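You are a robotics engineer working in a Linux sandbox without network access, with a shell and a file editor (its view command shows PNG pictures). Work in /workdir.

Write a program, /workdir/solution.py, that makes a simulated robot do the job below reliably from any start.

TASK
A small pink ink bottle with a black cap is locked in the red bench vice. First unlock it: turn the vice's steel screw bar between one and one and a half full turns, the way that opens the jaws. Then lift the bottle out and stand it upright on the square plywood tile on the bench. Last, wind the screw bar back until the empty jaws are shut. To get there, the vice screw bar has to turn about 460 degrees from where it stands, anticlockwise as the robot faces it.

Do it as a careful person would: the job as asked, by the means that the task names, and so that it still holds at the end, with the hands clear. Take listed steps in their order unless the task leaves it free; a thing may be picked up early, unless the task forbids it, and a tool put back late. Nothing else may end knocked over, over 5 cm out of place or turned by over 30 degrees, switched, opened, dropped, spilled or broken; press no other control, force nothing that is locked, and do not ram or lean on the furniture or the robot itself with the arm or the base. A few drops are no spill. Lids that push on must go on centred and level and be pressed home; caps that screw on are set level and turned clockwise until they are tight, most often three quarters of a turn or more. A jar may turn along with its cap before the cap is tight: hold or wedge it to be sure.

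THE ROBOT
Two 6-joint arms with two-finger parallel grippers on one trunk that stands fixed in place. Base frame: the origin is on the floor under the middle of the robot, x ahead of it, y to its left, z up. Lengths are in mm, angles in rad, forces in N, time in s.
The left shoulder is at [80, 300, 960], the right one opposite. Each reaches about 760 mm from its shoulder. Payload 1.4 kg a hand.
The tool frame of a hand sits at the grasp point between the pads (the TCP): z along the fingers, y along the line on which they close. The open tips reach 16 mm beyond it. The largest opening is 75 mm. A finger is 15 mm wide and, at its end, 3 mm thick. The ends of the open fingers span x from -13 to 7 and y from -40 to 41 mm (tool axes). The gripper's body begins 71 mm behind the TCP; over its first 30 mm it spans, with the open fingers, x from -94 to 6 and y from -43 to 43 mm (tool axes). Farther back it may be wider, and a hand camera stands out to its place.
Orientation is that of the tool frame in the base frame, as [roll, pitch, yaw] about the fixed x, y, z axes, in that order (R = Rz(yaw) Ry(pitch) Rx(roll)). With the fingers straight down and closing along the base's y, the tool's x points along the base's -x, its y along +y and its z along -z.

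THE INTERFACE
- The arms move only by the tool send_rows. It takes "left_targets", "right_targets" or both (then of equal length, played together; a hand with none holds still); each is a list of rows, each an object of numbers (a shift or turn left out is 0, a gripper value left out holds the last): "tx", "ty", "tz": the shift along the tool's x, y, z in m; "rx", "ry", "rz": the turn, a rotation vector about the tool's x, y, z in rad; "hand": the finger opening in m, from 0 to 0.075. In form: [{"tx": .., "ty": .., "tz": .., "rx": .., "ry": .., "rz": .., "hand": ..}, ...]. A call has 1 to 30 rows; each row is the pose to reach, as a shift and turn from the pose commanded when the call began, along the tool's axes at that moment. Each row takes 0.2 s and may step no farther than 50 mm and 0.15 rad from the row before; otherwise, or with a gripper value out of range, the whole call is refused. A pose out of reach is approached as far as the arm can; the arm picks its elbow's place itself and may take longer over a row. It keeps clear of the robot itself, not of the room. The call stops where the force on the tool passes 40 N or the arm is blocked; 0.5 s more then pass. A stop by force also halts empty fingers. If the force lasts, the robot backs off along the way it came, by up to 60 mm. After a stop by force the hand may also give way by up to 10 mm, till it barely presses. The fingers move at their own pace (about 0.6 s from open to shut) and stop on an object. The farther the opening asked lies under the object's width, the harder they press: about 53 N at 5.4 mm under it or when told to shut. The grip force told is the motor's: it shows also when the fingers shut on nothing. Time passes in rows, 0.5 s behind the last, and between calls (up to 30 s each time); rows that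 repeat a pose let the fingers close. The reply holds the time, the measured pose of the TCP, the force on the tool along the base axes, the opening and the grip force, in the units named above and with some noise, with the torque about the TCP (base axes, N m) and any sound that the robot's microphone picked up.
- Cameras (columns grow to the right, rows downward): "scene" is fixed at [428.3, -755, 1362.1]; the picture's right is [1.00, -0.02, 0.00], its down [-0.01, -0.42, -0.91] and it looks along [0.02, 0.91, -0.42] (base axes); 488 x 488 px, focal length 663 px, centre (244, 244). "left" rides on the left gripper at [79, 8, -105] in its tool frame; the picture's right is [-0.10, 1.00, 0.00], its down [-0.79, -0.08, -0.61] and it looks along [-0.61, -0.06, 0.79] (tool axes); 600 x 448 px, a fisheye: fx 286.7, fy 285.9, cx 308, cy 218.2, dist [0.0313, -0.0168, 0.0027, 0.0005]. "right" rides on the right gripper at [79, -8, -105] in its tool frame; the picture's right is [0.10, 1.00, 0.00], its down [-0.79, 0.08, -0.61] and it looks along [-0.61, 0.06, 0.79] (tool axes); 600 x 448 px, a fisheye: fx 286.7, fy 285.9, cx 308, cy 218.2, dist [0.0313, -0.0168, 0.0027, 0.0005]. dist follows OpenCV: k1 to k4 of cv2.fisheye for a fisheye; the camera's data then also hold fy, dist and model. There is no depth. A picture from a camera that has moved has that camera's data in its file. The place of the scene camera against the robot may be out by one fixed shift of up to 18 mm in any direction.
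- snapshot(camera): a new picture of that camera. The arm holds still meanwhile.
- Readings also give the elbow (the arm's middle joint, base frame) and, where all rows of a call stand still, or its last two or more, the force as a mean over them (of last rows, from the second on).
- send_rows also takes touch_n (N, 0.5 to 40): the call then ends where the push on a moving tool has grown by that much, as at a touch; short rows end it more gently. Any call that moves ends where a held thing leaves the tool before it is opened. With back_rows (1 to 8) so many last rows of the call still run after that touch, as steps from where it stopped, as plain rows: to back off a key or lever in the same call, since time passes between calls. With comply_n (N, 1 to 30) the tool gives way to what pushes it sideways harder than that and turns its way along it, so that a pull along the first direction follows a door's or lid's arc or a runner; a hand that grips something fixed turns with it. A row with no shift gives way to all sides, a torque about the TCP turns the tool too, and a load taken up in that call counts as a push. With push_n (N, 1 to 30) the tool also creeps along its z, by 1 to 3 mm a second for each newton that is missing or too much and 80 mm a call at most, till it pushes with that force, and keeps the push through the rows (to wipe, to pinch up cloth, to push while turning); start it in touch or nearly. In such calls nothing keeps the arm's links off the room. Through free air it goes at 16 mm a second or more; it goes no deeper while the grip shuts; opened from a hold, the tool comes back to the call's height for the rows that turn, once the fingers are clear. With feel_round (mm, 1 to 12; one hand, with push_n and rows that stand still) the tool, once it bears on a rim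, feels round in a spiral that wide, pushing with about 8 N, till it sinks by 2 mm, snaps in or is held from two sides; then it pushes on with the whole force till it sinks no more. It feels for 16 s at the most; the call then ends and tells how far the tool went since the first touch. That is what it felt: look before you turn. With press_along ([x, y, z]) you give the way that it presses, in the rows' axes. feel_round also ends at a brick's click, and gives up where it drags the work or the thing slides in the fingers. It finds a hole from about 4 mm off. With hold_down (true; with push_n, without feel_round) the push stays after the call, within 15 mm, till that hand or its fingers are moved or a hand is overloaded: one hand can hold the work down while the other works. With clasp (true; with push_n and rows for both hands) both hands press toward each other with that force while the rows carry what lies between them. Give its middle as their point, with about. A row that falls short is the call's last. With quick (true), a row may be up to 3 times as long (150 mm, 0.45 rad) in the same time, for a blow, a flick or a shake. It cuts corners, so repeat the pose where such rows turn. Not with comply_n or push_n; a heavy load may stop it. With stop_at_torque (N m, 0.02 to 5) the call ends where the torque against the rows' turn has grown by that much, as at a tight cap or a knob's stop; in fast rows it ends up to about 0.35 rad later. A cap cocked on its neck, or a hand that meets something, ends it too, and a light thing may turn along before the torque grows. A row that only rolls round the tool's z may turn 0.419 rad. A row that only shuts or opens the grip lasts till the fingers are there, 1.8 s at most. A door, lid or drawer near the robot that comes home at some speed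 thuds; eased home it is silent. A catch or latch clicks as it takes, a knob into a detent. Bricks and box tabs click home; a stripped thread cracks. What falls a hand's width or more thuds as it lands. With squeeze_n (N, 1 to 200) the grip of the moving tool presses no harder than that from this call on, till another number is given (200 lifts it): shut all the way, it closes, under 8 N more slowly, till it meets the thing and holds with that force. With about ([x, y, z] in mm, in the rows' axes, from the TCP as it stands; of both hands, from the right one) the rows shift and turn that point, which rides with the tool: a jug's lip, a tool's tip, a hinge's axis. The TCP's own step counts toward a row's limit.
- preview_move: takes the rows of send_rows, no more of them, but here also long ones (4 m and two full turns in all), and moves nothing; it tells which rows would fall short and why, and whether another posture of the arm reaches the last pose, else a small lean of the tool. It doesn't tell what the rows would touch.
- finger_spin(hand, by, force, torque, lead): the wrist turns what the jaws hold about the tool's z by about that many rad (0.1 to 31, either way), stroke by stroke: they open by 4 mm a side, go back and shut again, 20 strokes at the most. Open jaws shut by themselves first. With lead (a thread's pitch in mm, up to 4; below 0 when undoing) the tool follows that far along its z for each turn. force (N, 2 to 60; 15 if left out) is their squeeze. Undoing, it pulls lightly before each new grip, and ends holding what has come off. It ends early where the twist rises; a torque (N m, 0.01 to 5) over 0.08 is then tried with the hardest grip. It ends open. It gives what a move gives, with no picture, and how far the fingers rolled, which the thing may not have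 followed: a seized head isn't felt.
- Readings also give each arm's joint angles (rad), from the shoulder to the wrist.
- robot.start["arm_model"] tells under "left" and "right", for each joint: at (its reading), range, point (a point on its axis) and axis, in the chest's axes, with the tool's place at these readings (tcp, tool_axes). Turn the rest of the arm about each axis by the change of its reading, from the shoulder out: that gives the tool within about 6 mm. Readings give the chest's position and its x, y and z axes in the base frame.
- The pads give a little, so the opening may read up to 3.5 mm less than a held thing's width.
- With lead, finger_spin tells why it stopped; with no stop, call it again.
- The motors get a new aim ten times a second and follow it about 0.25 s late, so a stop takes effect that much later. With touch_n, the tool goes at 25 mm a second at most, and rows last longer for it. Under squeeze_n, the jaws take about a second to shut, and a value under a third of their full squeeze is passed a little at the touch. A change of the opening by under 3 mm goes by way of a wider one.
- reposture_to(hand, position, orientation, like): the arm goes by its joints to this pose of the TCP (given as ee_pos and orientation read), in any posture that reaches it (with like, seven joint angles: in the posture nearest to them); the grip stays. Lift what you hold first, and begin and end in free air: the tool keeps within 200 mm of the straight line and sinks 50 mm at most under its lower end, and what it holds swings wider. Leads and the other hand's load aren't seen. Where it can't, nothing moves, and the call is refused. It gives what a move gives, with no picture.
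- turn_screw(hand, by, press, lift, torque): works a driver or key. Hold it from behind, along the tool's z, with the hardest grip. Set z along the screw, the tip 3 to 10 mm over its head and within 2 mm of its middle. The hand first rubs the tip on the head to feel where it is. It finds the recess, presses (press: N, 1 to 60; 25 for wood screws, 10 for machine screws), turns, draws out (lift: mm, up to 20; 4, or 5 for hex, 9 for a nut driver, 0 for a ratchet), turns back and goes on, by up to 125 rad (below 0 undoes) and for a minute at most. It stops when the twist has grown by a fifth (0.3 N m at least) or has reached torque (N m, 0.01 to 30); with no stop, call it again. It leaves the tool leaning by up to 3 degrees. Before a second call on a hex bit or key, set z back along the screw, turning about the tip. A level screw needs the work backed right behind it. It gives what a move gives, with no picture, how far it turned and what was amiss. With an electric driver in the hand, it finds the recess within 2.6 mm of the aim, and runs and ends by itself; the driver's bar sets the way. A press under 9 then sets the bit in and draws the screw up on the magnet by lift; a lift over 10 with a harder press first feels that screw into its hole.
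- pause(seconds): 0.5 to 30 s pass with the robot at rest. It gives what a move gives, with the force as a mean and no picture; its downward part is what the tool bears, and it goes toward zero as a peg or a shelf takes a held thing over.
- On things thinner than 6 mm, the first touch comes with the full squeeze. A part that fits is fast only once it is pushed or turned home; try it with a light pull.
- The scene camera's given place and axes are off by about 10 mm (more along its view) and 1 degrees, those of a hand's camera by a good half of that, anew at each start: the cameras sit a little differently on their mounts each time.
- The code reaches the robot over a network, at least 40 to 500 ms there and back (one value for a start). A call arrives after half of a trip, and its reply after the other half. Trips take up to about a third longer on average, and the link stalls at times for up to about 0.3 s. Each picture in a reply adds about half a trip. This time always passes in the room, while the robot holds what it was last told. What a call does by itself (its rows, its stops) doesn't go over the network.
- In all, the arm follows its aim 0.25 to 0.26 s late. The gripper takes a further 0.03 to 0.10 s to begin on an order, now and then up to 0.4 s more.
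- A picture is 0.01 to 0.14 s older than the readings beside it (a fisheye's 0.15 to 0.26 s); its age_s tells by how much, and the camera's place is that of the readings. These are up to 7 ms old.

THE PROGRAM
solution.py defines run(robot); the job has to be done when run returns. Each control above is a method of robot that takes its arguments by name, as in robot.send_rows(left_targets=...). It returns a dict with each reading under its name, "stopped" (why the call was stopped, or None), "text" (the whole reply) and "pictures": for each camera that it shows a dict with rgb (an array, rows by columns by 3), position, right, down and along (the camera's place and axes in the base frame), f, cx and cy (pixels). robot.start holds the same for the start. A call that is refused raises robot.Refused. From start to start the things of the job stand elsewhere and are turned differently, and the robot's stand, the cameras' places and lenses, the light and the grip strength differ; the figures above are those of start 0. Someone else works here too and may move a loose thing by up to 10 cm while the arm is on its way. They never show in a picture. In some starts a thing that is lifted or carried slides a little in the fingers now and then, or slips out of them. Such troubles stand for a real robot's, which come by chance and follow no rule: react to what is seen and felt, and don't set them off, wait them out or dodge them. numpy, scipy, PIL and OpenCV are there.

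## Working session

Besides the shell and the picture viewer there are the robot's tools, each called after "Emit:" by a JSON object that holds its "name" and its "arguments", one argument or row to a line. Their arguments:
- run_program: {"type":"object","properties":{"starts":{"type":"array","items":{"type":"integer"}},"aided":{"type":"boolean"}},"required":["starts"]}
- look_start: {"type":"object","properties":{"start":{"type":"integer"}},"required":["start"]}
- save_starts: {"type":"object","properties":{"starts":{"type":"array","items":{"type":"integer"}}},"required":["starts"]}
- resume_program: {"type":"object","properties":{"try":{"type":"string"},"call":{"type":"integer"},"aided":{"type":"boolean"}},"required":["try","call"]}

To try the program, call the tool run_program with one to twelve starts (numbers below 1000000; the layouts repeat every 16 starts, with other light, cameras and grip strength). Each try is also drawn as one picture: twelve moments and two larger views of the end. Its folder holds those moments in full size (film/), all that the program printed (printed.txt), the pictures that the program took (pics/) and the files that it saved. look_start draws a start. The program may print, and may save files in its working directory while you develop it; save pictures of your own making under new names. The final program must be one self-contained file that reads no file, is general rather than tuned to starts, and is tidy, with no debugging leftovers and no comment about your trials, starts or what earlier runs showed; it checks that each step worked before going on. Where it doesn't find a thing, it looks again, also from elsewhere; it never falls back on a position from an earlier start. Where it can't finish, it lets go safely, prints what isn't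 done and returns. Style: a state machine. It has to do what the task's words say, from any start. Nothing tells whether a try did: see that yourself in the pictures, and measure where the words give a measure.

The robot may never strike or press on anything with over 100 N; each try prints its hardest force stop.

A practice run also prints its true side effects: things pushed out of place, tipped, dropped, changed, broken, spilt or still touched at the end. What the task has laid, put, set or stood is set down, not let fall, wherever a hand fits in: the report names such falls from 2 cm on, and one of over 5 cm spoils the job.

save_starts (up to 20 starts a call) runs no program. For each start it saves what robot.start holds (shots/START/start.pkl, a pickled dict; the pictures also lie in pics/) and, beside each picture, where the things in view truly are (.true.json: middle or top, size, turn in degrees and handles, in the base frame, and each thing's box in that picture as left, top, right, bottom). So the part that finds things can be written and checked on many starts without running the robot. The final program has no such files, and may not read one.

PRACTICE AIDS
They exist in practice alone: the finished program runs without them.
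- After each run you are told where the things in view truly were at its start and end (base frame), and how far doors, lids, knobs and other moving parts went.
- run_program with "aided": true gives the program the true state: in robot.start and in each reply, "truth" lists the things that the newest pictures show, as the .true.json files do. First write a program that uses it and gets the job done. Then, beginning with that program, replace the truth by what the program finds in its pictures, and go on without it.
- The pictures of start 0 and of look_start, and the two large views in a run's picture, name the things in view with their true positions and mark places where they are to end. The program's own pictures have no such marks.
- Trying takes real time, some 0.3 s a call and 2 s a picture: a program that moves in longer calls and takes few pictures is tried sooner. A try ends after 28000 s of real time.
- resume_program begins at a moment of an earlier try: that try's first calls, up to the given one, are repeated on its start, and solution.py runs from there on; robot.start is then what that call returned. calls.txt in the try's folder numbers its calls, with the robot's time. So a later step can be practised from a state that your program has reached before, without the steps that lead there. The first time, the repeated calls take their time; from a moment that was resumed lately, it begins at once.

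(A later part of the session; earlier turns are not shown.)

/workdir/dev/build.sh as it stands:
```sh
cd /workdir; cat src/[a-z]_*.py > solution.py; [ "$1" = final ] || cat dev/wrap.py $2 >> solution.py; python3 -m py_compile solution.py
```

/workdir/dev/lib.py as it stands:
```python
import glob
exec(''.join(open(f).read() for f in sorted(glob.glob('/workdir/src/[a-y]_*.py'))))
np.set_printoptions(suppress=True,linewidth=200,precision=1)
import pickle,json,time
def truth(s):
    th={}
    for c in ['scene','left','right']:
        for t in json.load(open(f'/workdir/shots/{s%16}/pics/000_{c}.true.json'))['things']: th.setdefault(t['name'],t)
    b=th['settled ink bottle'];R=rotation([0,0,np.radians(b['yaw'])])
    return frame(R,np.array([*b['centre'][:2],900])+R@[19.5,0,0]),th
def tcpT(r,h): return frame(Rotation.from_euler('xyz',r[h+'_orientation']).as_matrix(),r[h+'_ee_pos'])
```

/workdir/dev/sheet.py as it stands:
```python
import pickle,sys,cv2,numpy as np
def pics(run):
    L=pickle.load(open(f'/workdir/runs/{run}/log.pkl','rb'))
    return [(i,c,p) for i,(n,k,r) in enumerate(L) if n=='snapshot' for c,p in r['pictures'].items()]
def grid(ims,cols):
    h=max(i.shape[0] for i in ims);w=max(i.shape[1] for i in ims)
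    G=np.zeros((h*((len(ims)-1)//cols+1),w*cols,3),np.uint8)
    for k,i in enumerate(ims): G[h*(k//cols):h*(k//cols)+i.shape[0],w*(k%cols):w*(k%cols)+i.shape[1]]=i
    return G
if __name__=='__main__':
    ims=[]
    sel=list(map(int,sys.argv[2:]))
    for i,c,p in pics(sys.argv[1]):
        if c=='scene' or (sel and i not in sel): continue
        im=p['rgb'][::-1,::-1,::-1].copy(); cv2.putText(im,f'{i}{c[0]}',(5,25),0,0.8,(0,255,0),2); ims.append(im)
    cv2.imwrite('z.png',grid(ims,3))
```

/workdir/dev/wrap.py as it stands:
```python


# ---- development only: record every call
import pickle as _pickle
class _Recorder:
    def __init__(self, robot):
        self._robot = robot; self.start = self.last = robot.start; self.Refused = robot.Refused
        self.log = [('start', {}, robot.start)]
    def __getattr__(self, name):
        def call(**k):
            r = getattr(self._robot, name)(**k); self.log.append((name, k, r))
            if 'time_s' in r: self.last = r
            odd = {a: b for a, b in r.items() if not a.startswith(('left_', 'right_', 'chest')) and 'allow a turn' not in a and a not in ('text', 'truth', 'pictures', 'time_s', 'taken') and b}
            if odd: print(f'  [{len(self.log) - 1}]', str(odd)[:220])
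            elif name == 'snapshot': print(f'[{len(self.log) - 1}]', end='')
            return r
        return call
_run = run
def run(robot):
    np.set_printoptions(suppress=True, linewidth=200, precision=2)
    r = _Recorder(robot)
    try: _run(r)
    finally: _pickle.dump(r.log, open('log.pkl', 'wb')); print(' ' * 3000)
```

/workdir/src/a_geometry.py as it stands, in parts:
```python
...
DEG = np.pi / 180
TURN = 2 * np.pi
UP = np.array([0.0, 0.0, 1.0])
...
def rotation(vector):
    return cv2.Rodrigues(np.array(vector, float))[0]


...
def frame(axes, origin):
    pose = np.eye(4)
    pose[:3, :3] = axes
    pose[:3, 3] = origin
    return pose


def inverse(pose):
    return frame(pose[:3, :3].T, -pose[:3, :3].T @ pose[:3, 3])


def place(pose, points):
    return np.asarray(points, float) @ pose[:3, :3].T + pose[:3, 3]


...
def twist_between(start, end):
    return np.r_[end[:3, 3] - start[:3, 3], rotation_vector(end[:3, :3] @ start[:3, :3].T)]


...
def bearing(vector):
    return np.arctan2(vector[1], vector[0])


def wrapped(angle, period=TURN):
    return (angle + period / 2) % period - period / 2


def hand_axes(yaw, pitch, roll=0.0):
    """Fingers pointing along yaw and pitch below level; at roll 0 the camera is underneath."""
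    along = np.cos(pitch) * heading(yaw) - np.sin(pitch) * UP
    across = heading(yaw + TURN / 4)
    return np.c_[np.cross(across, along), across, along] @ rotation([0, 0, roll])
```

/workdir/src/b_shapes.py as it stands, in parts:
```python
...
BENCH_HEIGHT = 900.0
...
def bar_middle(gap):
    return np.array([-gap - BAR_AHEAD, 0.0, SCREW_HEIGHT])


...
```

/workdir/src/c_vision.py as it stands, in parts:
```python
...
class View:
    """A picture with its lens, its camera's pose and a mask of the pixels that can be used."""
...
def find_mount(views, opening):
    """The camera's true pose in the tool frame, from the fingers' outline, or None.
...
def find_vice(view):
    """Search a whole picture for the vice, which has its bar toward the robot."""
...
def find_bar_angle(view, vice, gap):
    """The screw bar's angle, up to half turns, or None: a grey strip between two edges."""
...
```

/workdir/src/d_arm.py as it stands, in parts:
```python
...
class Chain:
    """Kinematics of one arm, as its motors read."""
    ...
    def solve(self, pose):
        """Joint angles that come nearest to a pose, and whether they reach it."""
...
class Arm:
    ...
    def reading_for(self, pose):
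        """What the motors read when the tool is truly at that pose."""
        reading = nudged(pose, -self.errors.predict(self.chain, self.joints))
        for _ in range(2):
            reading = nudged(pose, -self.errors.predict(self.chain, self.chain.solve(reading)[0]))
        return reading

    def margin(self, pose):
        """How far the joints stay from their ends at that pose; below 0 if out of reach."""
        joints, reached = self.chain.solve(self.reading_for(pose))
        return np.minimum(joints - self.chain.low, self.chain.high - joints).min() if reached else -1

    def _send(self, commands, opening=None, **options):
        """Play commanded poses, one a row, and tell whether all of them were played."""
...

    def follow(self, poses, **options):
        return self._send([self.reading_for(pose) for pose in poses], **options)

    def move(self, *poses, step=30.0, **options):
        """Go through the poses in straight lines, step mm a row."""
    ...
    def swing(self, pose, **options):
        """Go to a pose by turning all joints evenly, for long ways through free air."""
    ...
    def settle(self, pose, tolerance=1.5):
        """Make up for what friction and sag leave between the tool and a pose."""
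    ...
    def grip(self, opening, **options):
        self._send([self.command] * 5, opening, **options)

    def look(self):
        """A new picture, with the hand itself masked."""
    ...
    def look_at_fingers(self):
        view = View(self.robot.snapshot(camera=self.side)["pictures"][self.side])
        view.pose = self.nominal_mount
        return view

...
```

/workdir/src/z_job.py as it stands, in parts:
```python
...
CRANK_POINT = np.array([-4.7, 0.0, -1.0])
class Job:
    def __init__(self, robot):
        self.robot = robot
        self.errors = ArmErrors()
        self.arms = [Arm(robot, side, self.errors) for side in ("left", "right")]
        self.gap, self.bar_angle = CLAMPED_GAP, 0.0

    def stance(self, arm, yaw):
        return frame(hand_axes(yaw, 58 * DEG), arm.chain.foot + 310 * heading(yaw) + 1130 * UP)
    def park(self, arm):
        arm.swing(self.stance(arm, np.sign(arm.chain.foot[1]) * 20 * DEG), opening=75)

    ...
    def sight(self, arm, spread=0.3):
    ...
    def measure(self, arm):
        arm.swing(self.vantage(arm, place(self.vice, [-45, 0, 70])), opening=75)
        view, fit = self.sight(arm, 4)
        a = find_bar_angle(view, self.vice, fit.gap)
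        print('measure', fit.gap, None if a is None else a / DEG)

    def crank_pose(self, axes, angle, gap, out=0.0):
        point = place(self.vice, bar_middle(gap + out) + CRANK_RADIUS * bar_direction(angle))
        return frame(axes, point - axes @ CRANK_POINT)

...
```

View /workdir/dev/z.png

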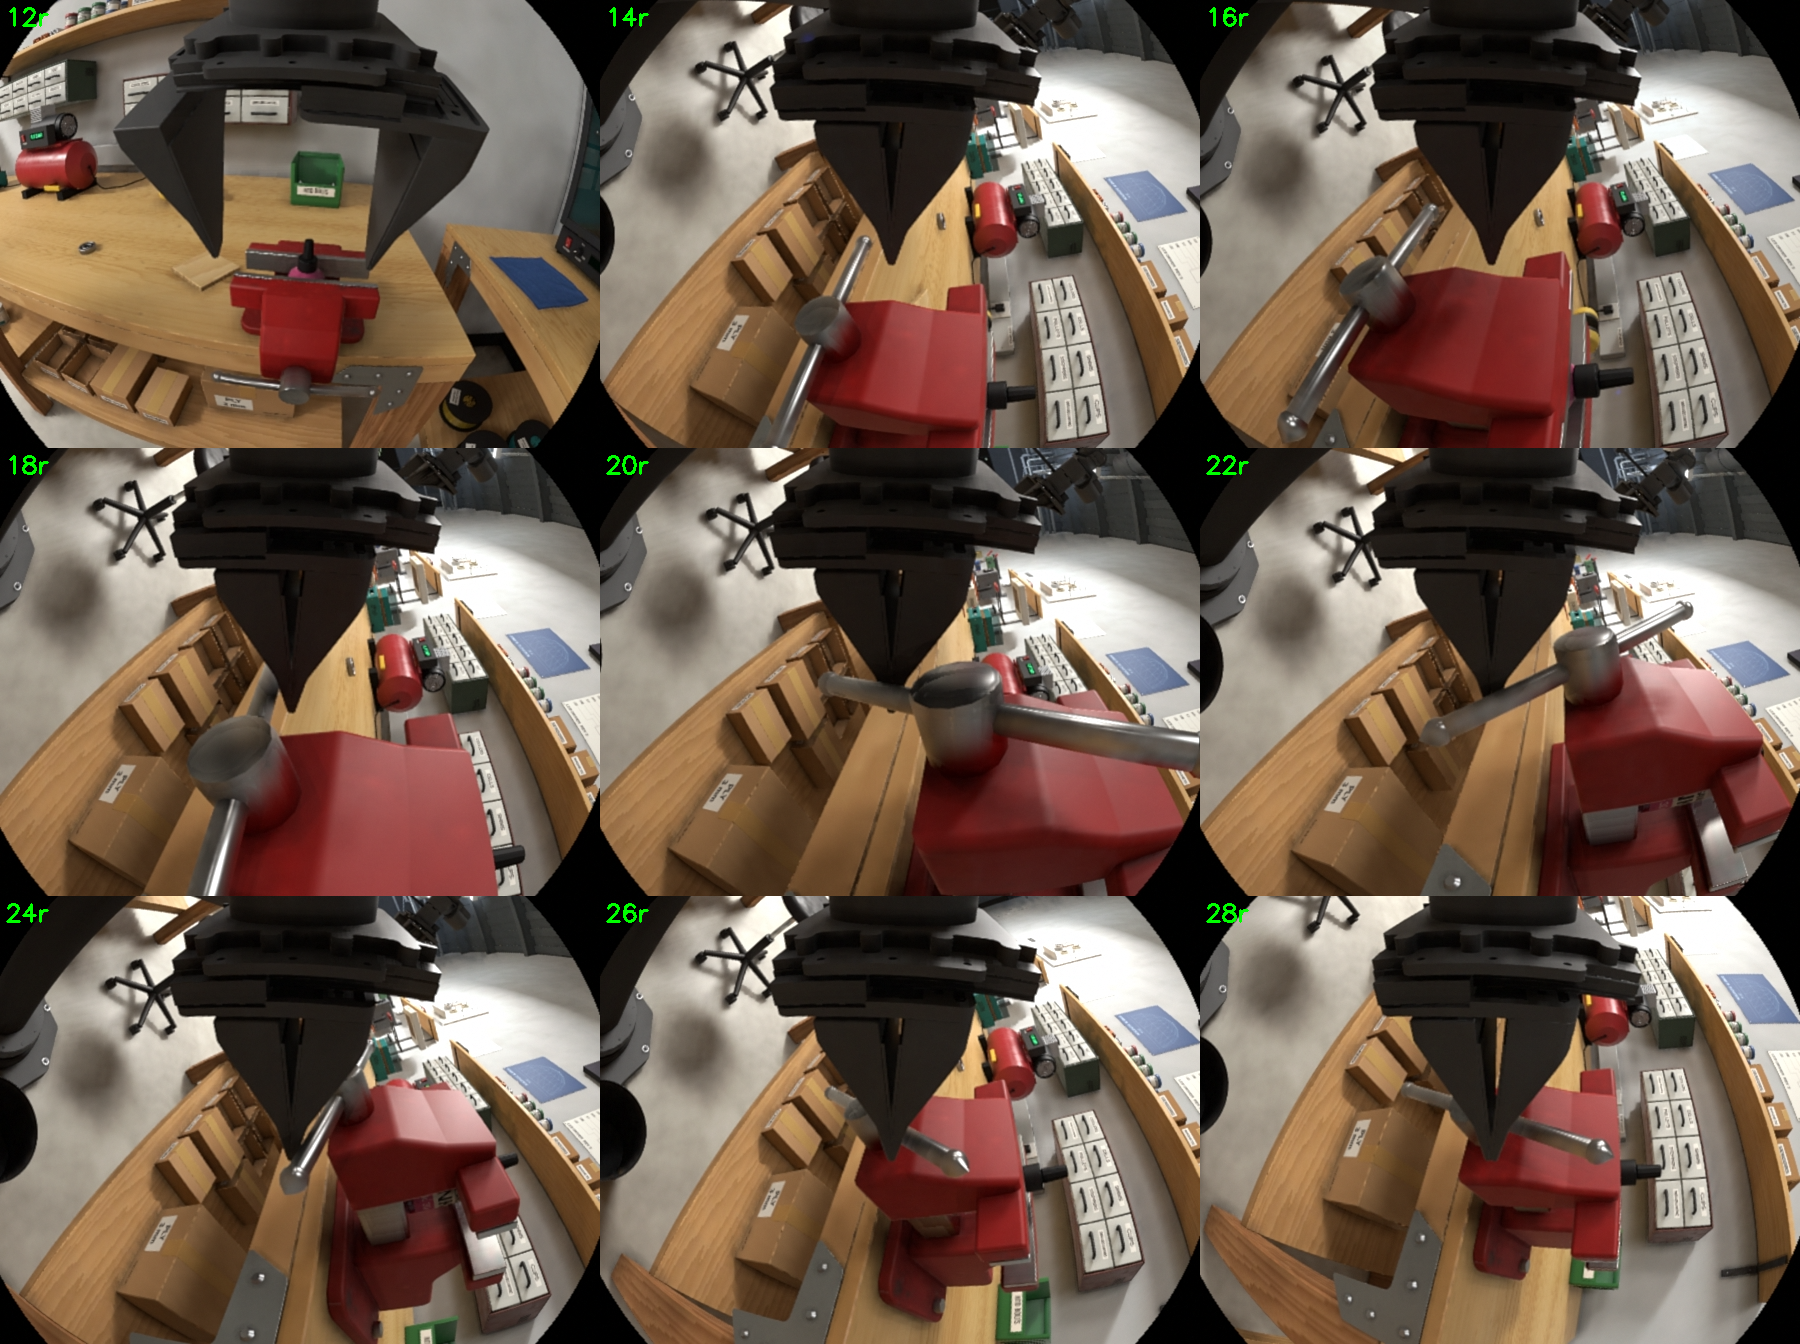

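```bash
cd /workdir/dev; export OMP_NUM_THREADS=1; cat > r1.py <<'E'
from lib import *
st=pickle.load(open('/workdir/shots/0/start.pkl','rb'))
ch={s:Chain(st,s) for s in ('left','right')}
print(ch['right'].low.round(2).tolist(),ch['right'].high.round(2).tolist(),ch['right'].points,ch['right'].axes)
W,th=truth(0)
for k,t in th.items():
    if 'vice' in k or 'screw' in k or 'bottle' in k: print(t)
for s in range(16):
    W,th=truth(s); line=f'{s} {W[:2,3]} {round(bearing(W[:3,0])/DEG)}'
    for side,c in ch.items():
        for gap in (47,0):
            best=None
            for p,y in sorted(itertools.product(range(0,31,2),range(-24,25,4)),key=lambda a:np.hypot(*a)):
                P=frame(W[:3,:3]@hand_axes(y*DEG,p*DEG),place(W,bar_middle(gap+4)))
                q,ok=c.solve(P)
                if ok and np.minimum(q-c.low,c.high-q).min()>0.03: best=(p,y,(q/DEG).round().astype(int).tolist()); break
            line+=f' | {side[0]}{gap} {best}'
    print(line)
E
python3 r1.py
```

```text
[-2.58, -1.54, 0.44, -1.54, 0.03, -2.06] [3.02, 2.06, 3.05, 1.54, 3.11, 2.06] [[  60.  -299.9  919.2]
 [  80.  -300.   960.1]
 [ 116.  -300.2 1221.6]
 [ 349.3 -301.5 1125.8]
 [ 389.6 -301.8 1052.2]
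 [ 350.4 -301.8 1016.5]] [[ 0.  0.  1.]
 [ 0.  1.  0.]
 [ 0.  1.  0.]
 [ 0.  1.  0.]
 [-1.  0. -0.]
 [ 0. -0. -1.]]
{'name': 'vice screw bar', 'centre': [462.0, -300.0, 946.0], 'handles': [[460.0, -300.0, 946.0]], 'moves': 'turns', 'axis': [-1.0, 0.0, 0.0], 'pivot': [478.0, -300.0, 946.0], 'now': 2340.0, 'shut_open': [0.0, 200.0], 'box': [274, 375, 311, 488]}
{'name': 'settled ink bottle', 'centre': [553.0, -300.0, 1010.0], 'size': [38.0, 38.0, 95.0], 'yaw': 0.0, 'tilt': 0, 'foot_top_z': [962.0, 1057.0], 'box': [380, 321, 425, 430]}
{'name': 'vice jaw', 'centre': [537.0, -300.0, 970.0], 'moves': 'slides', 'axis': [-1.0, 0.0, 0.0], 'now': 39.0, 'shut_open': [0.0, 80.0], 'box': [306, 313, 439, 477]}
0 [ 572.5 -300. ] 0 | l47 (0, -16, [68, 76, 36, -22, 142, 0]) | l0 (0, -24, [62, 78, 32, -20, 128, 0]) | r47 (0, 0, [0, 6, 164, -81, 90, 0]) | r0 (0, 0, [0, 14, 154, -78, 90, 0])
1 [651.8  86.8] 45 | l47 (0, -8, [47, 58, 71, -40, 174, 0]) | l0 (0, -4, [43, 61, 65, -37, 174, 0]) | r47 (0, 0, [25, 37, 113, -60, 70, 0]) | r0 (0, 0, [27, 44, 100, -53, 72, 0])
2 [ 622.5 -300. ] 0 | l47 (0, -24, [62, 79, 30, -19, 128, 0]) | l0 None | r47 (0, 0, [0, 14, 153, -77, 90, 0]) | r0 (0, 0, [0, 21, 142, -73, 90, 0])
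3 [ 622.5 -300. ] 0 | l47 (0, -24, [62, 79, 30, -19, 128, 0]) | l0 None | r47 (0, 0, [0, 14, 153, -77, 90, 0]) | r0 (0, 0, [0, 21, 142, -73, 90, 0])
4 [651.8 156.8] 45 | l47 (0, -4, [42, 51, 86, -47, 173, 0]) | l0 (0, 0, [37, 54, 80, -44, 172, 0]) | r47 (0, 0, [33, 42, 103, -55, 78, 0]) | r0 (0, 0, [34, 50, 87, -47, 79, 0])
5 [ 722.5 -200. ] 0 | l47 (0, -8, [52, 80, 28, -18, 134, 0]) | l0 None | r47 (0, 0, [15, 31, 125, -65, 105, 0]) | r0 (0, 0, [13, 37, 112, -59, 103, 0])
6 [651.8  15.8] 45 | l47 (0, -12, [52, 71, 46, -27, 175, 0]) | l0 (0, -8, [47, 74, 39, -23, 174, 0]) | r47 (0, 0, [16, 33, 120, -63, 61, 0]) | r0 (0, 0, [19, 39, 108, -58, 64, 0])
7 [687.8 192.8] 45 | l47 (0, 0, [37, 54, 80, -44, 172, 0]) | l0 (0, 0, [32, 56, 76, -42, 167, 0]) | r47 (0, 0, [34, 51, 86, -47, 79, 0]) | r0 (0, 0, [35, 61, 66, -37, 80, 0])
8 [ 622.5 -300. ] 0 | l47 (0, -24, [62, 79, 30, -19, 128, 0]) | l0 None | r47 (0, 0, [0, 14, 153, -77, 90, 0]) | r0 (0, 0, [0, 21, 142, -73, 90, 0])
9 [ 572.5 -300. ] 0 | l47 (0, -16, [68, 76, 36, -22, 142, 0]) | l0 (0, -24, [62, 78, 32, -20, 128, 0]) | r47 (0, 0, [0, 6, 164, -81, 90, 0]) | r0 (0, 0, [0, 14, 154, -78, 90, 0])
10 [ 672.5 -350. ] 0 | l47 None | l0 None | r47 (0, 0, [-9, 22, 140, -72, 81, 0]) | r0 (0, 0, [-8, 29, 128, -67, 82, 0])
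11 [ 672.5 -150. ] 0 | l47 (0, 0, [54, 60, 68, -38, 144, 0]) | l0 (0, 0, [51, 68, 51, -30, 141, 0]) | r47 (0, 0, [25, 26, 133, -69, 115, 0]) | r0 (0, 0, [22, 32, 121, -64, 112, 0])
12 [ 572.5 -300. ] 0 | l47 (0, -16, [68, 76, 36, -22, 142, 0]) | l0 (0, -24, [62, 78, 32, -20, 128, 0]) | r47 (0, 0, [0, 6, 164, -81, 90, 0]) | r0 (0, 0, [0, 14, 154, -78, 90, 0])
13 [ 572.5 -300. ] 0 | l47 (0, -16, [68, 76, 36, -22, 142, 0]) | l0 (0, -24, [62, 78, 32, -20, 128, 0]) | r47 (0, 0, [0, 6, 164, -81, 90, 0]) | r0 (0, 0, [0, 14, 154, -78, 90, 0])
14 [ 572.5 -300. ] 0 | l47 (0, -16, [68, 76, 36, -22, 142, 0]) | l0 (0, -24, [62, 78, 32, -20, 128, 0]) | r47 (0, 0, [0, 6, 164, -81, 90, 0]) | r0 (0, 0, [0, 14, 154, -78, 90, 0])
15 [581.8  86.8] 45 | l47 (4, -8, [53, 59, 50, 67, 176, 86]) | l0 (4, -4, [47, 54, 60, 44, 176, 68]) | r47 (0, 0, [30, 28, 130, -68, 75, 0]) | r0 (0, 0, [32, 34, 118, -62, 77, 0])
```

```bash
cd /workdir; cp src/z_job.py dev/old_job1.py; python3 - <<'E'
import re
s=open('src/d_arm.py').read()
s=s.replace('''    def follow(self, poses, **options):
        return self._send([self.reading_for(pose) for pose in poses], **options)

''','''    def roll(self, angle, step=0.35, **options):
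        """Turn the hand about its fingers' axis, step rad a row."""
        angles = np.linspace(0, angle, int(abs(angle) / step) + 2)[1:]
        commands = [self.command @ frame(rotation(part * UP), 0) for part in angles]
        return self._send(commands + commands[-1:], **options)

''')
open('src/d_arm.py','w').write(s)
j=open('src/z_job.py').read()
j=j[j.index('class Job'):j.index('    def crank_pose')]
j+='''    def hub_pose(self, arm, roll, out=0.0):
        for pitch in np.arange(0, 31, 2) * DEG:
            axes = self.vice[:3, :3] @ hand_axes(0, pitch, roll)
            pose = frame(axes, place(self.vice, bar_middle(self.gap + out)) - 9 * axes[:, 2])
            if arm.margin(pose) > 0.03: break
        self.pitch = pitch / DEG
        return pose

    def rep(self, arm, what):
        P = inverse(self.vice) @ arm.pose
        r = self.robot.last
        print('   ', what, (P[:3, 3] - bar_middle(self.gap + 9)).round(1), 'z', (P[1:3, 2] / DEG).round(1), 'q', (arm.joints[3:] / DEG).round(1), 'open', arm.opening, r[arm.side + '_contact_force'], r[arm.side + '_moment'], r['time_s'])

    def stroke(self, arm, turn, **k):
        start = np.sign(turn) * TURN / 4
        roll = wrapped(TURN / 4 - self.bar_angle - start * 0.2, np.pi) + start * 0.2
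        turn = np.clip(turn, roll - 108 * DEG, roll + 108 * DEG)
        arm.roll(roll - arm.joints[5])
        arm.move(self.hub_pose(arm, roll, 25)); self.rep(arm, 'out')
        view, fit = self.sight(arm)
        a = find_bar_angle(view, self.vice, self.gap)
        print('  bar', round(self.bar_angle / DEG), None if a is None else round(wrapped(a - self.bar_angle, np.pi) / DEG), 'pitch', self.pitch)
        G = self.hub_pose(arm, roll)
        arm.move(G, step=10); self.rep(arm, 'in ')
        arm.settle(G, 2.5); self.rep(arm, 'set')
        arm.grip(0); self.rep(arm, 'grp')
        if self.n < 4: arm.look()
        q = arm.joints[5]
        ok = arm.roll(-turn, **k); self.rep(arm, 'rol')
        if self.n < 4: arm.look()
        self.n += 1
        done = q - arm.joints[5]
        self.bar_angle += done; self.gap = max(0, self.gap + done / TURN * 6)
        arm.grip(55)
        arm.move(self.hub_pose(arm, roll - done, 25), step=15)
        return ok

    def run(self):
        self.n = 0
        for arm in self.arms:
            arm.move(self.stance(arm, bearing(arm.reading[:3, 3] - arm.chain.foot)))
            views = [arm.look_at_fingers()]
            self.park(arm)
            arm.mount = find_mount(views + [arm.look_at_fingers()], 75)
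            print('mount', twist_between(arm.nominal_mount, arm.mount).round(3))
        fit = find_vice(View(self.robot.start["pictures"]["scene"]))
        self.vice = frame(rotation(bearing(fit.pose[:3, 0]) * UP), [*fit.pose[:2, 3], BENCH_HEIGHT])
        arm = self.arms[1]
        self.measure(arm); self.measure(arm)
        arm.swing(self.hub_pose(arm, 0, 60), opening=55); self.sight(arm)
        arm.move(self.hub_pose(arm, 0, 30)); self.sight(arm)
        arm.roll(-TURN / 4); self.sight(arm)
        while self.bar_angle < 450 * DEG and self.n < 5:
            self.stroke(arm, min(np.pi, 460 * DEG - self.bar_angle))
        arm.roll(-arm.joints[5]); arm.move(self.hub_pose(arm, 0, 60))
        self.measure(arm)
        arm.swing(self.hub_pose(arm, 0, 60), opening=55); self.sight(arm)
        arm.move(self.hub_pose(arm, 0, 30))
        while self.n < 8:
            if not self.stroke(arm, -np.pi, step=0.2, stop_at_torque=0.9): break
        arm.roll(-arm.joints[5]); arm.move(self.hub_pose(arm, 0, 60))
        self.measure(arm)

def run(robot):
    Job(robot).run()
'''
open('src/z_job.py','w').write(j)
E
sh dev/build.sh
```

```text
(no output)
```

Emit:
{"name": "run_program", "arguments": {
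  "starts": [9,1],
  "aided": true
}}

```text
start 9: the program ran to its end; ended at 109 s after 77 calls; force stops 0; side effects: none; picture: runs/006_start9/film.png
truly, at the start (base frame, mm): vice screw bar middle [462.0, -300.0, 946.0], turned to 2340.0 degrees (shut 0.0, open 200.0); settled ink bottle middle [553.0, -300.0, 1010.0], turned 0.0 degrees; plywood tile middle [706.0, -117.0, 904.0], turned -31.0 degrees; vice jaw middle [537.0, -300.0, 970.0], slid to 39.0 (shut 0.0, open 80.0); new ball bearing middle [716.0, 182.0, 906.0], turned -90.0 degrees
truly, at the end (base frame, mm): vice screw bar middle [455.0, -300.0, 946.0], turned to 2761.7 degrees (shut 0.0, open 200.0); settled ink bottle middle [546.0, -300.0, 1010.0], turned 0.0 degrees; plywood tile middle [706.0, -117.0, 904.0], turned -31.0 degrees; vice jaw middle [530.0, -300.0, 970.0], slid to 46.0 (shut 0.0, open 80.0)
truly, parts that move: vice screw bar turns from 0 (shut) to 200 (open) degrees: 2340 at the start, 2340 to 2798.3 on the way, 2761.7 at the end; vice jaw slides from 0 (shut) to 80 (open) mm: 39 at the start, 39 to 46.6 on the way, 46 at the end

start 1: the program ran to its end; ended at 220 s after 122 calls; force stops 0; side effects: none; picture: runs/006_start1/film.png
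truly, at the start (base frame, mm): vice screw bar middle [574.0, 8.0, 946.0], turned to 2340.0 degrees (shut 0.0, open 200.0); settled ink bottle middle [638.0, 73.0, 1010.0], turned 45.0 degrees; plywood tile middle [619.0, 448.0, 904.0], turned -180.0 degrees; new ball bearing middle [531.0, 573.0, 906.0], turned -45.0 degrees; vice jaw middle [627.0, 61.0, 970.0], slid to 39.0 (shut 0.0, open 80.0)
truly, at the end (base frame, mm): vice screw bar middle [577.0, 11.0, 946.0], turned to 2124.9 degrees (shut 0.0, open 200.0); settled ink bottle middle [641.0, 75.0, 1010.0], turned 45.0 degrees; plywood tile middle [619.0, 448.0, 904.0], turned -180.0 degrees; vice jaw middle [629.0, 64.0, 970.0], slid to 35.4 (shut 0.0, open 80.0); new ball bearing middle [531.0, 573.0, 906.0], turned -45.0 degrees
truly, parts that move: vice screw bar turns from 0 (shut) to 200 (open) degrees: 2340 at the start, 2124.9 to 2799 on the way, 2124.9 at the end; vice jaw slides from 0 (shut) to 80 (open) mm: 39 at the start, 35.4 to 46.6 on the way, 35.4 at the end
```

```bash
cd /workdir; cat runs/006_start9/printed.txt runs/006_start1/printed.txt | cut -c1-260; cd dev; python3 sheet.py 006_start9 $(python3 -c "
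from sheet import pics
print(*[i for i,c,p in pics('006_start9')][5:14])")
```

```text
[2][4]mount [-3.4   1.96  8.75  0.01 -0.   -0.  ]
[6][8]mount [ 0.06 -0.8  -3.48 -0.   -0.    0.  ]
[10] sight right 235 0.82 gap 40.7 39.0 [ 2.5  3.2 -6.7  0.9  2.5  1.4]
measure 40.67237500211254 1.267431016210397
[12] sight right 265 0.81 gap 40.2 39.0 [0.4 0.6 0.4 0.1 0.2 0.2]
measure 40.210499975242364 176.07396784512494
[14] sight right 221 0.54 gap 39.0 39.0 [14.  -0.3  1.2 -2.   3.7 -0.6]
[16] sight right 148 0.36 gap 38.9 39.0 [ 9.9 -0.4 -4.1 -2.4  1.1 -1.1]
  [17] {'right hand out of reach, approached as far as the arm can': 'row 3 (row 3: joint 4 at its end (1 is at the shoulder); short by 2.0 mm and 0.122 rad)'}
[18] sight right 276 0.71 gap 38.9 39.0 [12.2 -1.2 -3.2 -2.4  0.8 -0.3]
  [19] {'right hand out of reach, approached as far as the arm can': 'row 6 (row 6: joint 4 at its end (1 is at the shoulder); short by 2.0 mm and 0.279 rad)'}
    out [-24.9   0.4   1.1] z [-0.3 -8. ] q [-81.5  80.   89.6] open 55.0 [-0.6, 0.0, 1.5] [-0.04, -0.03, -0.01] 27.9
[21] sight right 269 0.84 gap 39.0 39.0 [-0.3  0.2  0.7 -0.1  0.9 -0.3]
  bar 0 -1 pitch 8.0
    in  [-2.7 -0.2  0.1] z [-0.  -8.1] q [-82.6  80.3  89.9] open 55.0 [-1.8, -0.1, 3.0] [-0.06, -0.06, -0.02] 30.1
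    set [ 0.6 -0.7 -0.1] z [-0.1 -8.4] q [-81.5  80.4  89.9] open 55.0 [-2.4, -1.0, 0.3] [-0.03, -0.07, 0.05] 31.3
    grp [ 1.  -0.1  2.7] z [-0.1 -7.6] q [-82.5  80.6  89.8] open 31.0 [-2.3, -0.7, -0.4] [0.12, -1.11, 0.01] 33.3
[25]    rol [-0.2 -0.9  1. ] z [-0.1 -7.5] q [-81.3 104.8 -84.9] open 31.5 [-9.0, 3.1, 0.2] [0.25, -1.23, -0.26] 36.4
[27]    out [-28.4   1.5  -2.6] z [ -0.1 -10.9] q [-79.   79.4  94.6] open 55.4 [-0.6, 0.1, -3.4] [-0.05, -0.07, -0.04] 44.4
[32] sight right 253 0.8 gap 42.0 41.9 [-0.5 -0.  -0.5 -0.3 -0.1 -0.1]
  bar 175 6 pitch 10.0
    in  [-2.9 -0.1 -1.6] z [-0.1 -8.6] q [-84.2  80.1  95. ] open 55.4 [-2.1, -0.4, 1.3] [0.0, -0.03, 0.02] 46.6
    set [ 0.2 -0.3  2.2] z [-0.1 -8.8] q [-81.3  80.2  95. ] open 55.4 [-1.2, -0.7, -3.7] [-0.11, -0.07, 0.05] 48.9
    grp [ 0.6 -0.4  3.1] z [ 0.  -8.6] q [-81.6  80.2  95.1] open 32.1 [-0.9, 0.0, -0.5] [0.01, -0.9, -0.09] 50.9
[37]    rol [-1.8 -1.5  1. ] z [-0.1 -8.4] q [-76.5 105.  -79.6] open 31.7 [-7.9, 1.4, 4.3] [0.18, -0.47, -0.25] 53.9
[39]  [42] {'right hand out of reach, approached as far as the arm can': 'row 9 (row 9: joint 3, 4 at its end (1 is at the shoulder); short by 1.0 mm and 0.192 rad)'}
    out [-27.4   0.8  -1.9] z [  0.1 -10.5] q [-82.7  78.7  99.7] open 54.4 [-1.3, 1.3, 0.9] [0.0, 0.0, -0.08] 62.2
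[44] sight right 239 0.76 gap 44.9 44.8 [-0.7 -0.3 -0.2 -0.2 -0.1  0.1]
  bar 349 4 pitch 10.0
    in  [-2.5 -1.2  3.2] z [ 0.2 -9.7] q [-80.5  79.5  99.9] open 54.4 [-2.3, 0.2, 0.6] [-0.06, -0.08, 0.07] 64.3
    set [0.6 0.2 1.3] z [  0.2 -10.5] q [-78.8  80.1 100. ] open 54.4 [0.2, -0.8, -4.2] [-0.04, -0.06, 0.02] 68.0
    grp [ 1.6 -0.6  2.8] z [ -0.3 -10. ] q [-79.7  80.8 100.3] open 32.4 [-0.8, -0.1, 0.1] [-0.04, -0.39, 0.0] 69.9
[50]    rol [-0.8 -0.7  2.1] z [-0.7 -9.6] q [-55.2  95.1  -5.5] open 29.0 [0.3, 3.3, 0.6] [0.13, -0.3, -1.13] 72.5
[52][58] sight right 258 0.71 gap 46.2 46.6 [ 1.6 -3.8 -1.2  0.5 -0.   0.4]
measure 46.15596674936085 97.91046970215831
[60] sight right 313 0.71 gap 46.6 46.6 [-0.5  1.5  3.8 -0.   1.  -0. ]
    out [-27.5  -0.8  -2.9] z [ 0.2 -2.3] q [-79.1  93.3  -3.4] open 54.8 [0.0, -1.0, -1.7] [-0.1, -0.08, 0.07] 90.0
[64] sight right 161 0.38 gap 46.5 46.6 [-0.8  1.   0.4 -0.   0.3 -0.4]
  bar 455 3 pitch 2.0
    in  [-3.3 -1.5 -4. ] z [ 0.  -0.5] q [-86.1  93.2  -3.5] open 54.8 [-2.8, 0.2, 2.8] [-0.02, 0.04, -0.01] 92.1
    set [ 0.8 -0.1  0.5] z [ 0.2 -0.5] q [-83.5  93.4  -3.5] open 54.8 [-0.7, -0.2, -3.3] [-0.06, -0.04, 0.0] 94.4
    grp [ 0.4  0.8 -0.1] z [ 0.3 -0.7] q [-82.9  93.2  -3.3] open 29.2 [-0.4, -0.3, 0.8] [-0.02, -0.11, 0.24] 96.4
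[69]  [70] {'right hand out of reach, approached as far as the arm can': 'row 5 (row 5: joint 4 at its end (1 is at the shoulder); short by 2.0 mm and 0.07 rad)'}
    rol [1.1 0.7 1.3] z [-0.1 -1.5] q [-87.3  83.6  47.9] open 29.3 [1.5, -0.1, -5.1] [-0.13, -1.04, 0.46] 98.5
[71][77] sight right 264 0.81 gap 46.4 45.7 [-3.   0.8 -1.  -0.1 -0.6 -0.1]
measure 46.36193958554876 62.339158799116916
                                                                                                                                                                                                                                                                    
[2][4]mount [-0.96 -1.75 -2.71  0.   -0.   -0.  ]
[6][8]mount [-2.34  4.01  5.21 -0.   -0.    0.  ]
[10] sight right 288 0.82 gap 42.1 39.0 [ 12.2 -23.4  -4.4  -1.6   0.7  -2. ]
measure 42.07385252651841 0.27443190656566885
[12] sight right 303 0.81 gap 41.6 39.0 [ 0.4 -0.5 -0.5 -0.1  0.1  0.1]
measure 41.61836323623485 180.1436916755219
[14] sight right 207 0.46 gap 39.0 39.0 [ 6.1 10.5  6.9 -2.2  4.2  0.8]
[16] sight right 163 0.39 gap 38.9 39.0 [ 2.9  4.3 -0.5  0.2  1.2  0.3]
[18] sight right 281 0.88 gap 39.1 39.0 [ 3.3  5.6 -0.7 -0.4  1.4  0.7]
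    out [-22.7  -0.5   6. ] z [-0.2  0.2] q [-70.5  61.9  89.9] open 55.0 [0.9, 1.3, 1.7] [0.06, 0.08, -0.02] 36.1
[21] sight right 270 0.83 gap 39.0 39.0 [-0.2  1.4 -0.9  0.   0.1  0.6]
  bar 0 -6 pitch 0.0
    in  [-2.6 -2.2  6. ] z [0.3 0.5] q [-67.7  62.4  89.9] open 55.0 [-5.4, -2.0, 2.7] [0.04, -0.08, 0.01] 38.7
    set [ 0.2  0.2 -3.6] z [-0.1 -0.4] q [-67.4  63.4  89.9] open 55.0 [1.1, 0.8, -2.4] [0.0, -0.03, 0.0] 44.3
    grp [ 0.7 -0.2  0.4] z [-0.1 -0. ] q [-67.5  63.4  89.9] open 29.2 [-0.3, -0.5, 0.2] [0.23, -0.22, -0.06] 46.5
[28]    rol [-2.9  0.5  1.9] z [ 0.3 -0.7] q [-71.8  74.3 -89.3] open 29.2 [-5.2, -1.2, 1.1] [0.76, -0.45, -0.23] 50.1
[30]    out [-22.5   0.8   3. ] z [-0.3  0.4] q [-71.8  62.3  90.6] open 55.1 [0.3, 1.4, 0.3] [0.0, 0.0, -0.02] 59.1
[35] sight right 260 0.82 gap 42.0 42.0 [ 1.1 -0.5  0.  -0.1  0.   0.3]
  bar 179 -7 pitch 0.0
    in  [-1.9 -1.7  5.2] z [-0.   0.5] q [-68.7  63.   90.6] open 55.1 [-3.3, -1.6, 1.7] [0.04, -0.03, 0.01] 61.7
    set [ 0.5  0.1 -2.3] z [-0.   0.1] q [-68.7  63.3  90.6] open 55.1 [-0.9, -1.1, 1.0] [0.03, -0.01, 0.01] 64.4
    grp [ 0.9  0.1 -0.1] z [0.1 0.5] q [-69.2  63.2  90.7] open 29.3 [-3.0, -1.2, -0.3] [-0.17, 0.09, -0.13] 66.6
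[40]    rol [-2.4  2.8  1.4] z [ 1.  -0.2] q [-73.1  73.6 -89.6] open 29.2 [-4.2, -4.4, 5.1] [-0.34, 0.61, 0.35] 70.1
[42]    out [-22.9   0.3   1.7] z [-0.2  0.1] q [-72.1  62.1  90.2] open 54.9 [0.9, 1.0, -0.4] [-0.03, 0.02, 0.0] 79.3
[47] sight right 278 0.86 gap 45.0 45.0 [-0.1  0.   0.1 -0.   0.   0.1]
  bar 360 -6 pitch 0.0
    in  [-2.3 -0.5  4.5] z [-0.1  0.8] q [-69.6  63.   90.2] open 54.9 [-3.9, -1.6, 1.7] [0.07, -0.01, 0.04] 81.8
    set [-0.2 -0.7 -0.3] z [-0.1  0.5] q [-69.7  63.1  90.2] open 54.9 [-2.5, -1.1, 1.6] [0.04, 0.0, 0.05] 83.2
    grp [ 0.7 -1.  -0.3] z [-0.   0.6] q [-69.8  63.1  90.4] open 29.2 [-4.3, -1.8, 1.2] [-0.29, 0.17, -0.11] 85.5
[51]    rol [-1.   0.7  3.4] z [0.7 1.2] q [-65.7  68.7  -9.1] open 29.1 [-5.1, -3.1, 1.9] [0.04, 0.25, -0.23] 88.5
[53][59] sight right 369 0.88 gap 48.1 46.7 [-2.7 -0.8 -1.8  0.2 -0.4 -0.2]
measure 48.09647625964522 97.93513612131892
[61] sight right 260 0.54 gap 46.6 46.7 [-4.1  1.2 11.3 -2.9  3.2 -1. ]
    out [-26.8  -0.5   4.2] z [0.2 0.6] q [-67.6  67.9  -8.9] open 55.2 [-4.3, -2.9, 2.0] [0.02, -0.06, 0.01] 110.7
[65] sight right 195 0.44 gap 46.6 46.7 [-3.9 -4.2  8.5 -3.1  3.5 -0. ]
  bar 459 0 pitch 0.0
    in  [-1.7 -0.9  5. ] z [0.1 0.6] q [-64.5  69.   -8.9] open 55.2 [-3.2, -2.4, 0.9] [0.02, -0.03, 0.03] 113.3
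    set [-0.5 -0.2 -1.9] z [0.1 0. ] q [-64.5  69.2  -8.9] open 55.2 [-2.5, -2.1, 0.5] [0.07, -0.01, 0.03] 116.0
    grp [-0.   0.4 -1.5] z [0.4 0. ] q [-64.5  69.1  -9.3] open 29.0 [-3.3, -4.0, 0.9] [0.08, -0.1, 0.18] 118.3
[70]    rol [1.9 3.5 0.5] z [0.8 0. ] q [-70.9  62.7 107.1] open 29.1 [-8.5, -3.0, 3.4] [0.07, -0.12, -0.23] 122.3
[72]    out [-26.8  -1.2   3.2] z [0.2 0.2] q [-74.8  73.  -73.2] open 55.2 [-2.5, -2.1, 1.4] [-0.01, -0.02, 0.03] 131.6
[77] sight right 288 0.75 gap 44.7 44.7 [ 0.1  0.   0.5 -0.   0.1  0.2]
  bar 343 0 pitch 0.0
    in  [-2.4 -2.   5.4] z [0.2 0.5] q [-71.8  73.7 -73.2] open 55.2 [-2.3, -1.8, 2.3] [0.0, -0.03, 0.03] 134.3
    set [ 1.3  0.3 -0.9] z [0.3 0.1] q [-71.6  74.1 -73.2] open 55.2 [-2.6, -1.7, 0.2] [0.02, -0.1, 0.05] 137.2
    grp [ 1.4 -0.1  1.3] z [-0.3  0.6] q [-72.   74.9 -73.3] open 29.7 [-1.5, -2.9, 1.9] [-0.21, 0.17, 0.16] 139.3
    rol [4.1 2.5 0.4] z [ 0.4 -0.1] q [-70.1  63.3 106.9] open 29.1 [-6.3, -1.7, 2.9] [-0.16, 0.07, -0.19] 143.8
    out [-26.9  -1.    2.7] z [0.1 0.1] q [-74.6  73.2 -72.8] open 55.2 [-2.4, -2.1, 1.9] [0.04, -0.01, 0.03] 152.3
[87] sight right 294 0.74 gap 41.7 41.7 [ 0.1 -0.2 -0.8  0.1 -0.2  0.1]
  bar 162 0 pitch 0.0
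    in  [-1.1 -2.   5.1] z [0.3 0.7] q [-71.3  73.9 -72.8] open 55.2 [-3.6, -2.0, 1.9] [0.04, -0.06, 0.05] 154.9
    set [-0.1  0.2 -1.6] z [-0.1  0.2] q [-71.4  74.8 -72.7] open 55.2 [-2.4, -1.4, 1.8] [0.02, -0.03, 0.04] 157.7
    grp [ 0.3 -0.3  1.1] z [-0.4  0.7] q [-71.8  74.9 -72.8] open 29.4 [-2.6, -2.3, 1.5] [-0.14, 0.19, 0.14] 159.8
    rol [3.2 2.1 0.5] z [ 0.  -0.1] q [-69.9  63.9 107.2] open 29.0 [-4.2, -1.6, 3.1] [-0.25, 0.14, 0.08] 164.1
    out [-26.7  -1.4   3.3] z [-0.1  0.3] q [-74.   73.6 -72.7] open 55.5 [-1.5, -2.2, 2.8] [-0.03, -0.02, 0.0] 173.0
[97] sight right 281 0.73 gap 38.7 38.7 [ 0.   0.   0.2 -0.1  0.   0.1]
  bar -18 0 pitch 0.0
    in  [-2.  -1.   5.6] z [-0.   0.7] q [-70.9  74.5 -72.7] open 55.5 [-2.4, -1.9, 2.2] [0.02, -0.03, 0.04] 175.6
    set [-0.3  0.4 -5.7] z [-0.1 -0.8] q [-69.8  74.7 -72.7] open 55.5 [0.9, -0.6, -3.1] [0.02, -0.05, 0.06] 181.1
    grp [ 0.9 -1.5  1.3] z [-0.4  0.2] q [-70.2  75.  -72.8] open 29.3 [0.6, -0.9, 0.6] [-0.01, -0.04, 0.03] 183.2
    rol [3.2 2.7 1.5] z [ 0.3 -0.6] q [-68.3  63.7 106.2] open 29.3 [-6.1, -1.9, 1.7] [0.33, -0.39, -0.31] 187.6
    out [-26.8  -0.6   3. ] z [0.2 0.1] q [-73.7  73.5 -73.8] open 55.1 [-2.9, -2.1, 1.8] [0.01, -0.03, 0.03] 195.8
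[109] sight right 289 0.77 gap 35.7 35.7 [ 0.1  0.1  0.1 -0.1  0.  -0. ]
  bar -197 0 pitch 0.0
    in  [-1.9 -1.6  5.5] z [0.3 0.5] q [-70.4  74.1 -73.7] open 55.1 [-3.3, -1.5, 1.8] [0.01, -0.1, 0.05] 198.3
    set [ 0.3 -0.2 -3.9] z [ 0.2 -0.6] q [-69.6  74.4 -73.7] open 55.1 [0.2, 0.9, -4.2] [0.04, -0.05, -0.01] 203.7
    grp [ 0.4 -1.8  1.2] z [-0.4  0.4] q [-70.5  75.1 -73.7] open 29.2 [1.5, 1.1, -0.2] [-0.04, -0.01, -0.05] 206.0
  [116] {'stopped': 'stopped in row 5 (right hand): the torque grew by the amount asked; the commanded pose is now the measured one', 'stopped in row 5 (right hand)': 'the torque grew by the amount asked; the commanded pose is n
    rol [-0.1 -3.9 -0.6] z [-0.3 -0.4] q [-65.2  73.1 -43.9] open 29.5 [3.3, 2.7, 0.1] [-0.3, 0.19, 0.13] 207.9
[122] sight right 295 0.68 gap 36.6 35.2 [-1.7 -1.7 -1.4  0.1 -0.4  0.1]
measure 36.64732891090758 146.166429372817
                                                                                                                                                                                                                                                                    
```

View /workdir/dev/z.png

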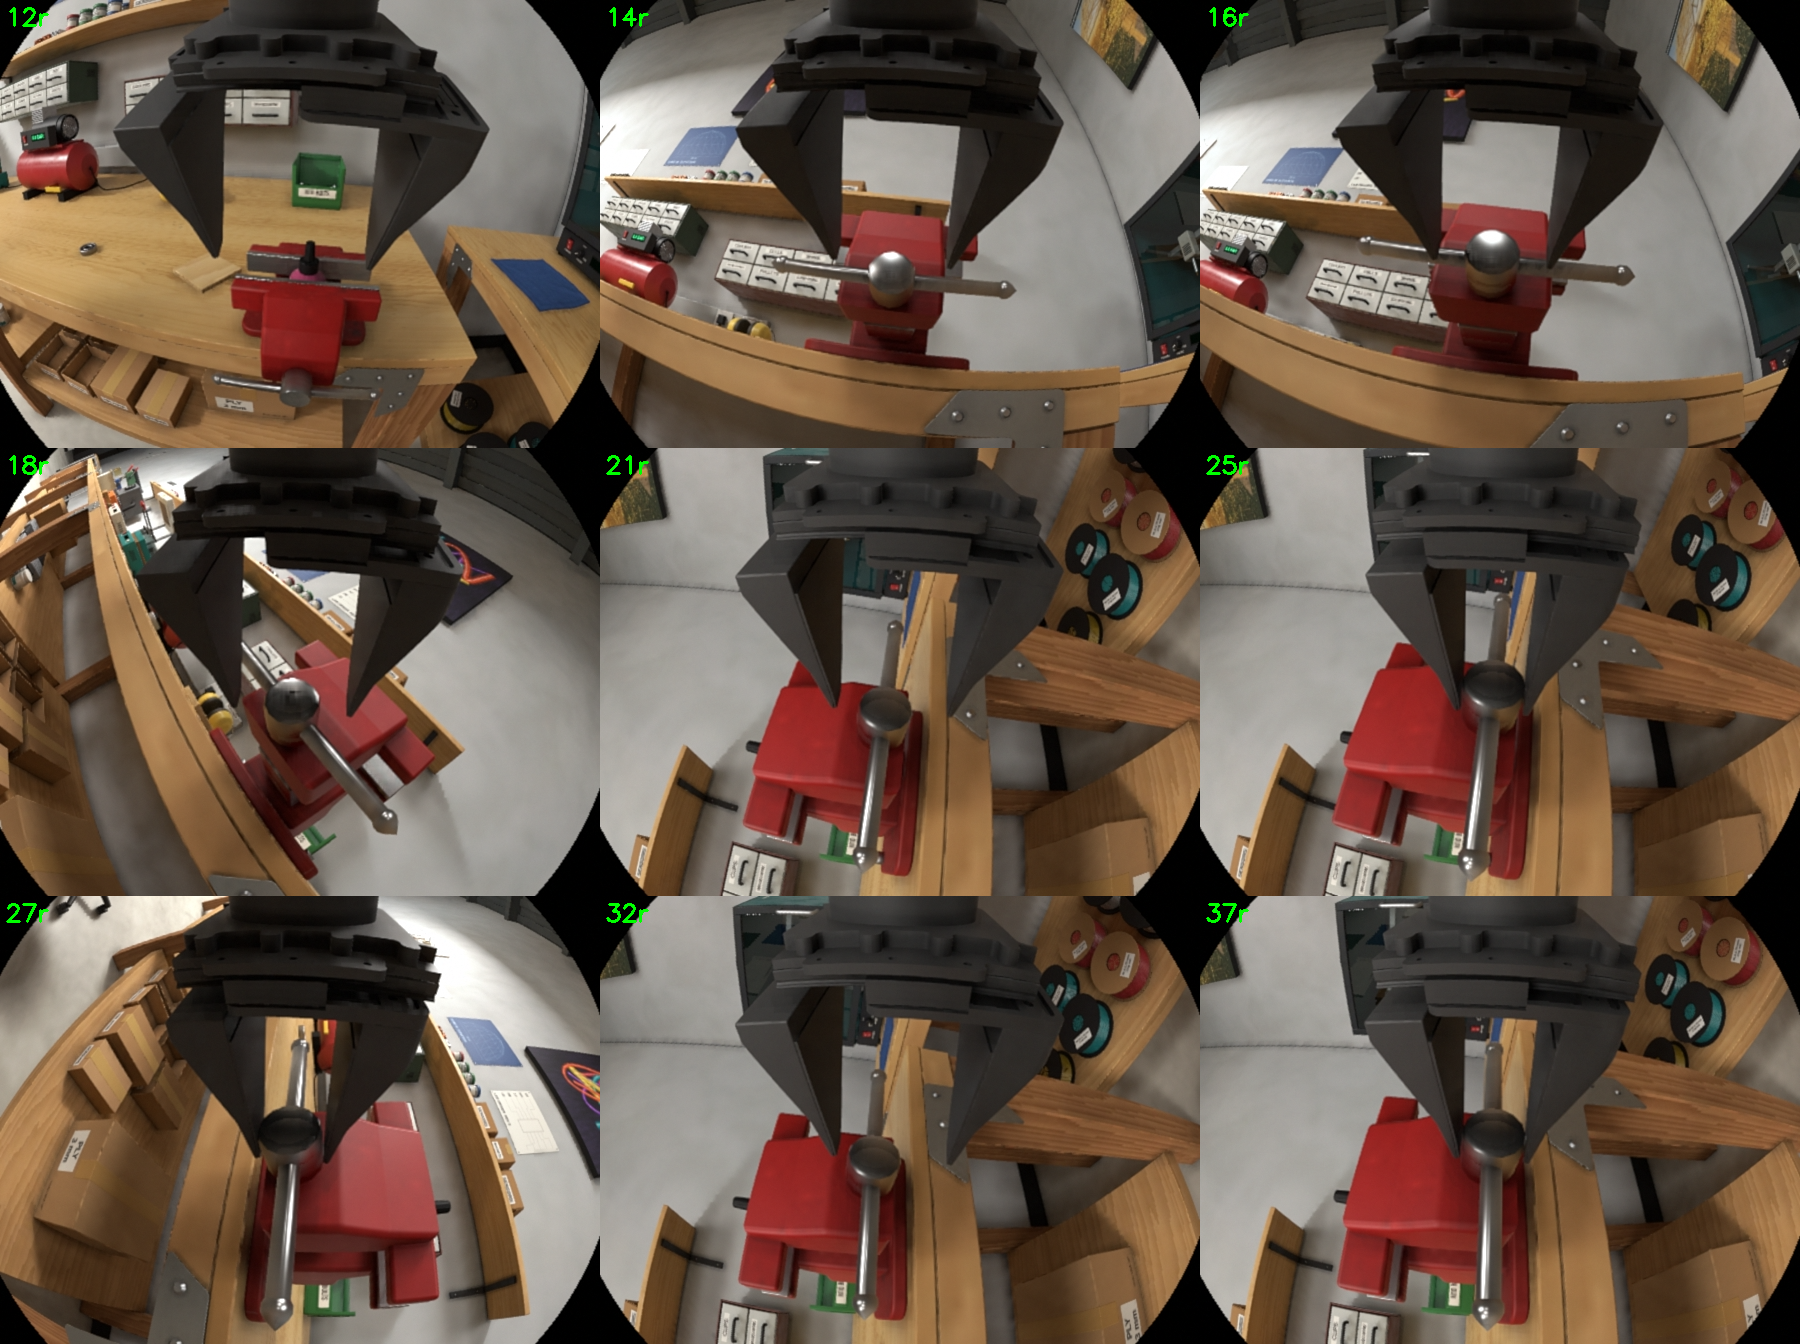

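```bash
cd /workdir/dev; python3 sheet.py 005_start1 38 40 42 48 54 56 58 60 62 71 76 79
```

```text
(no output)
```

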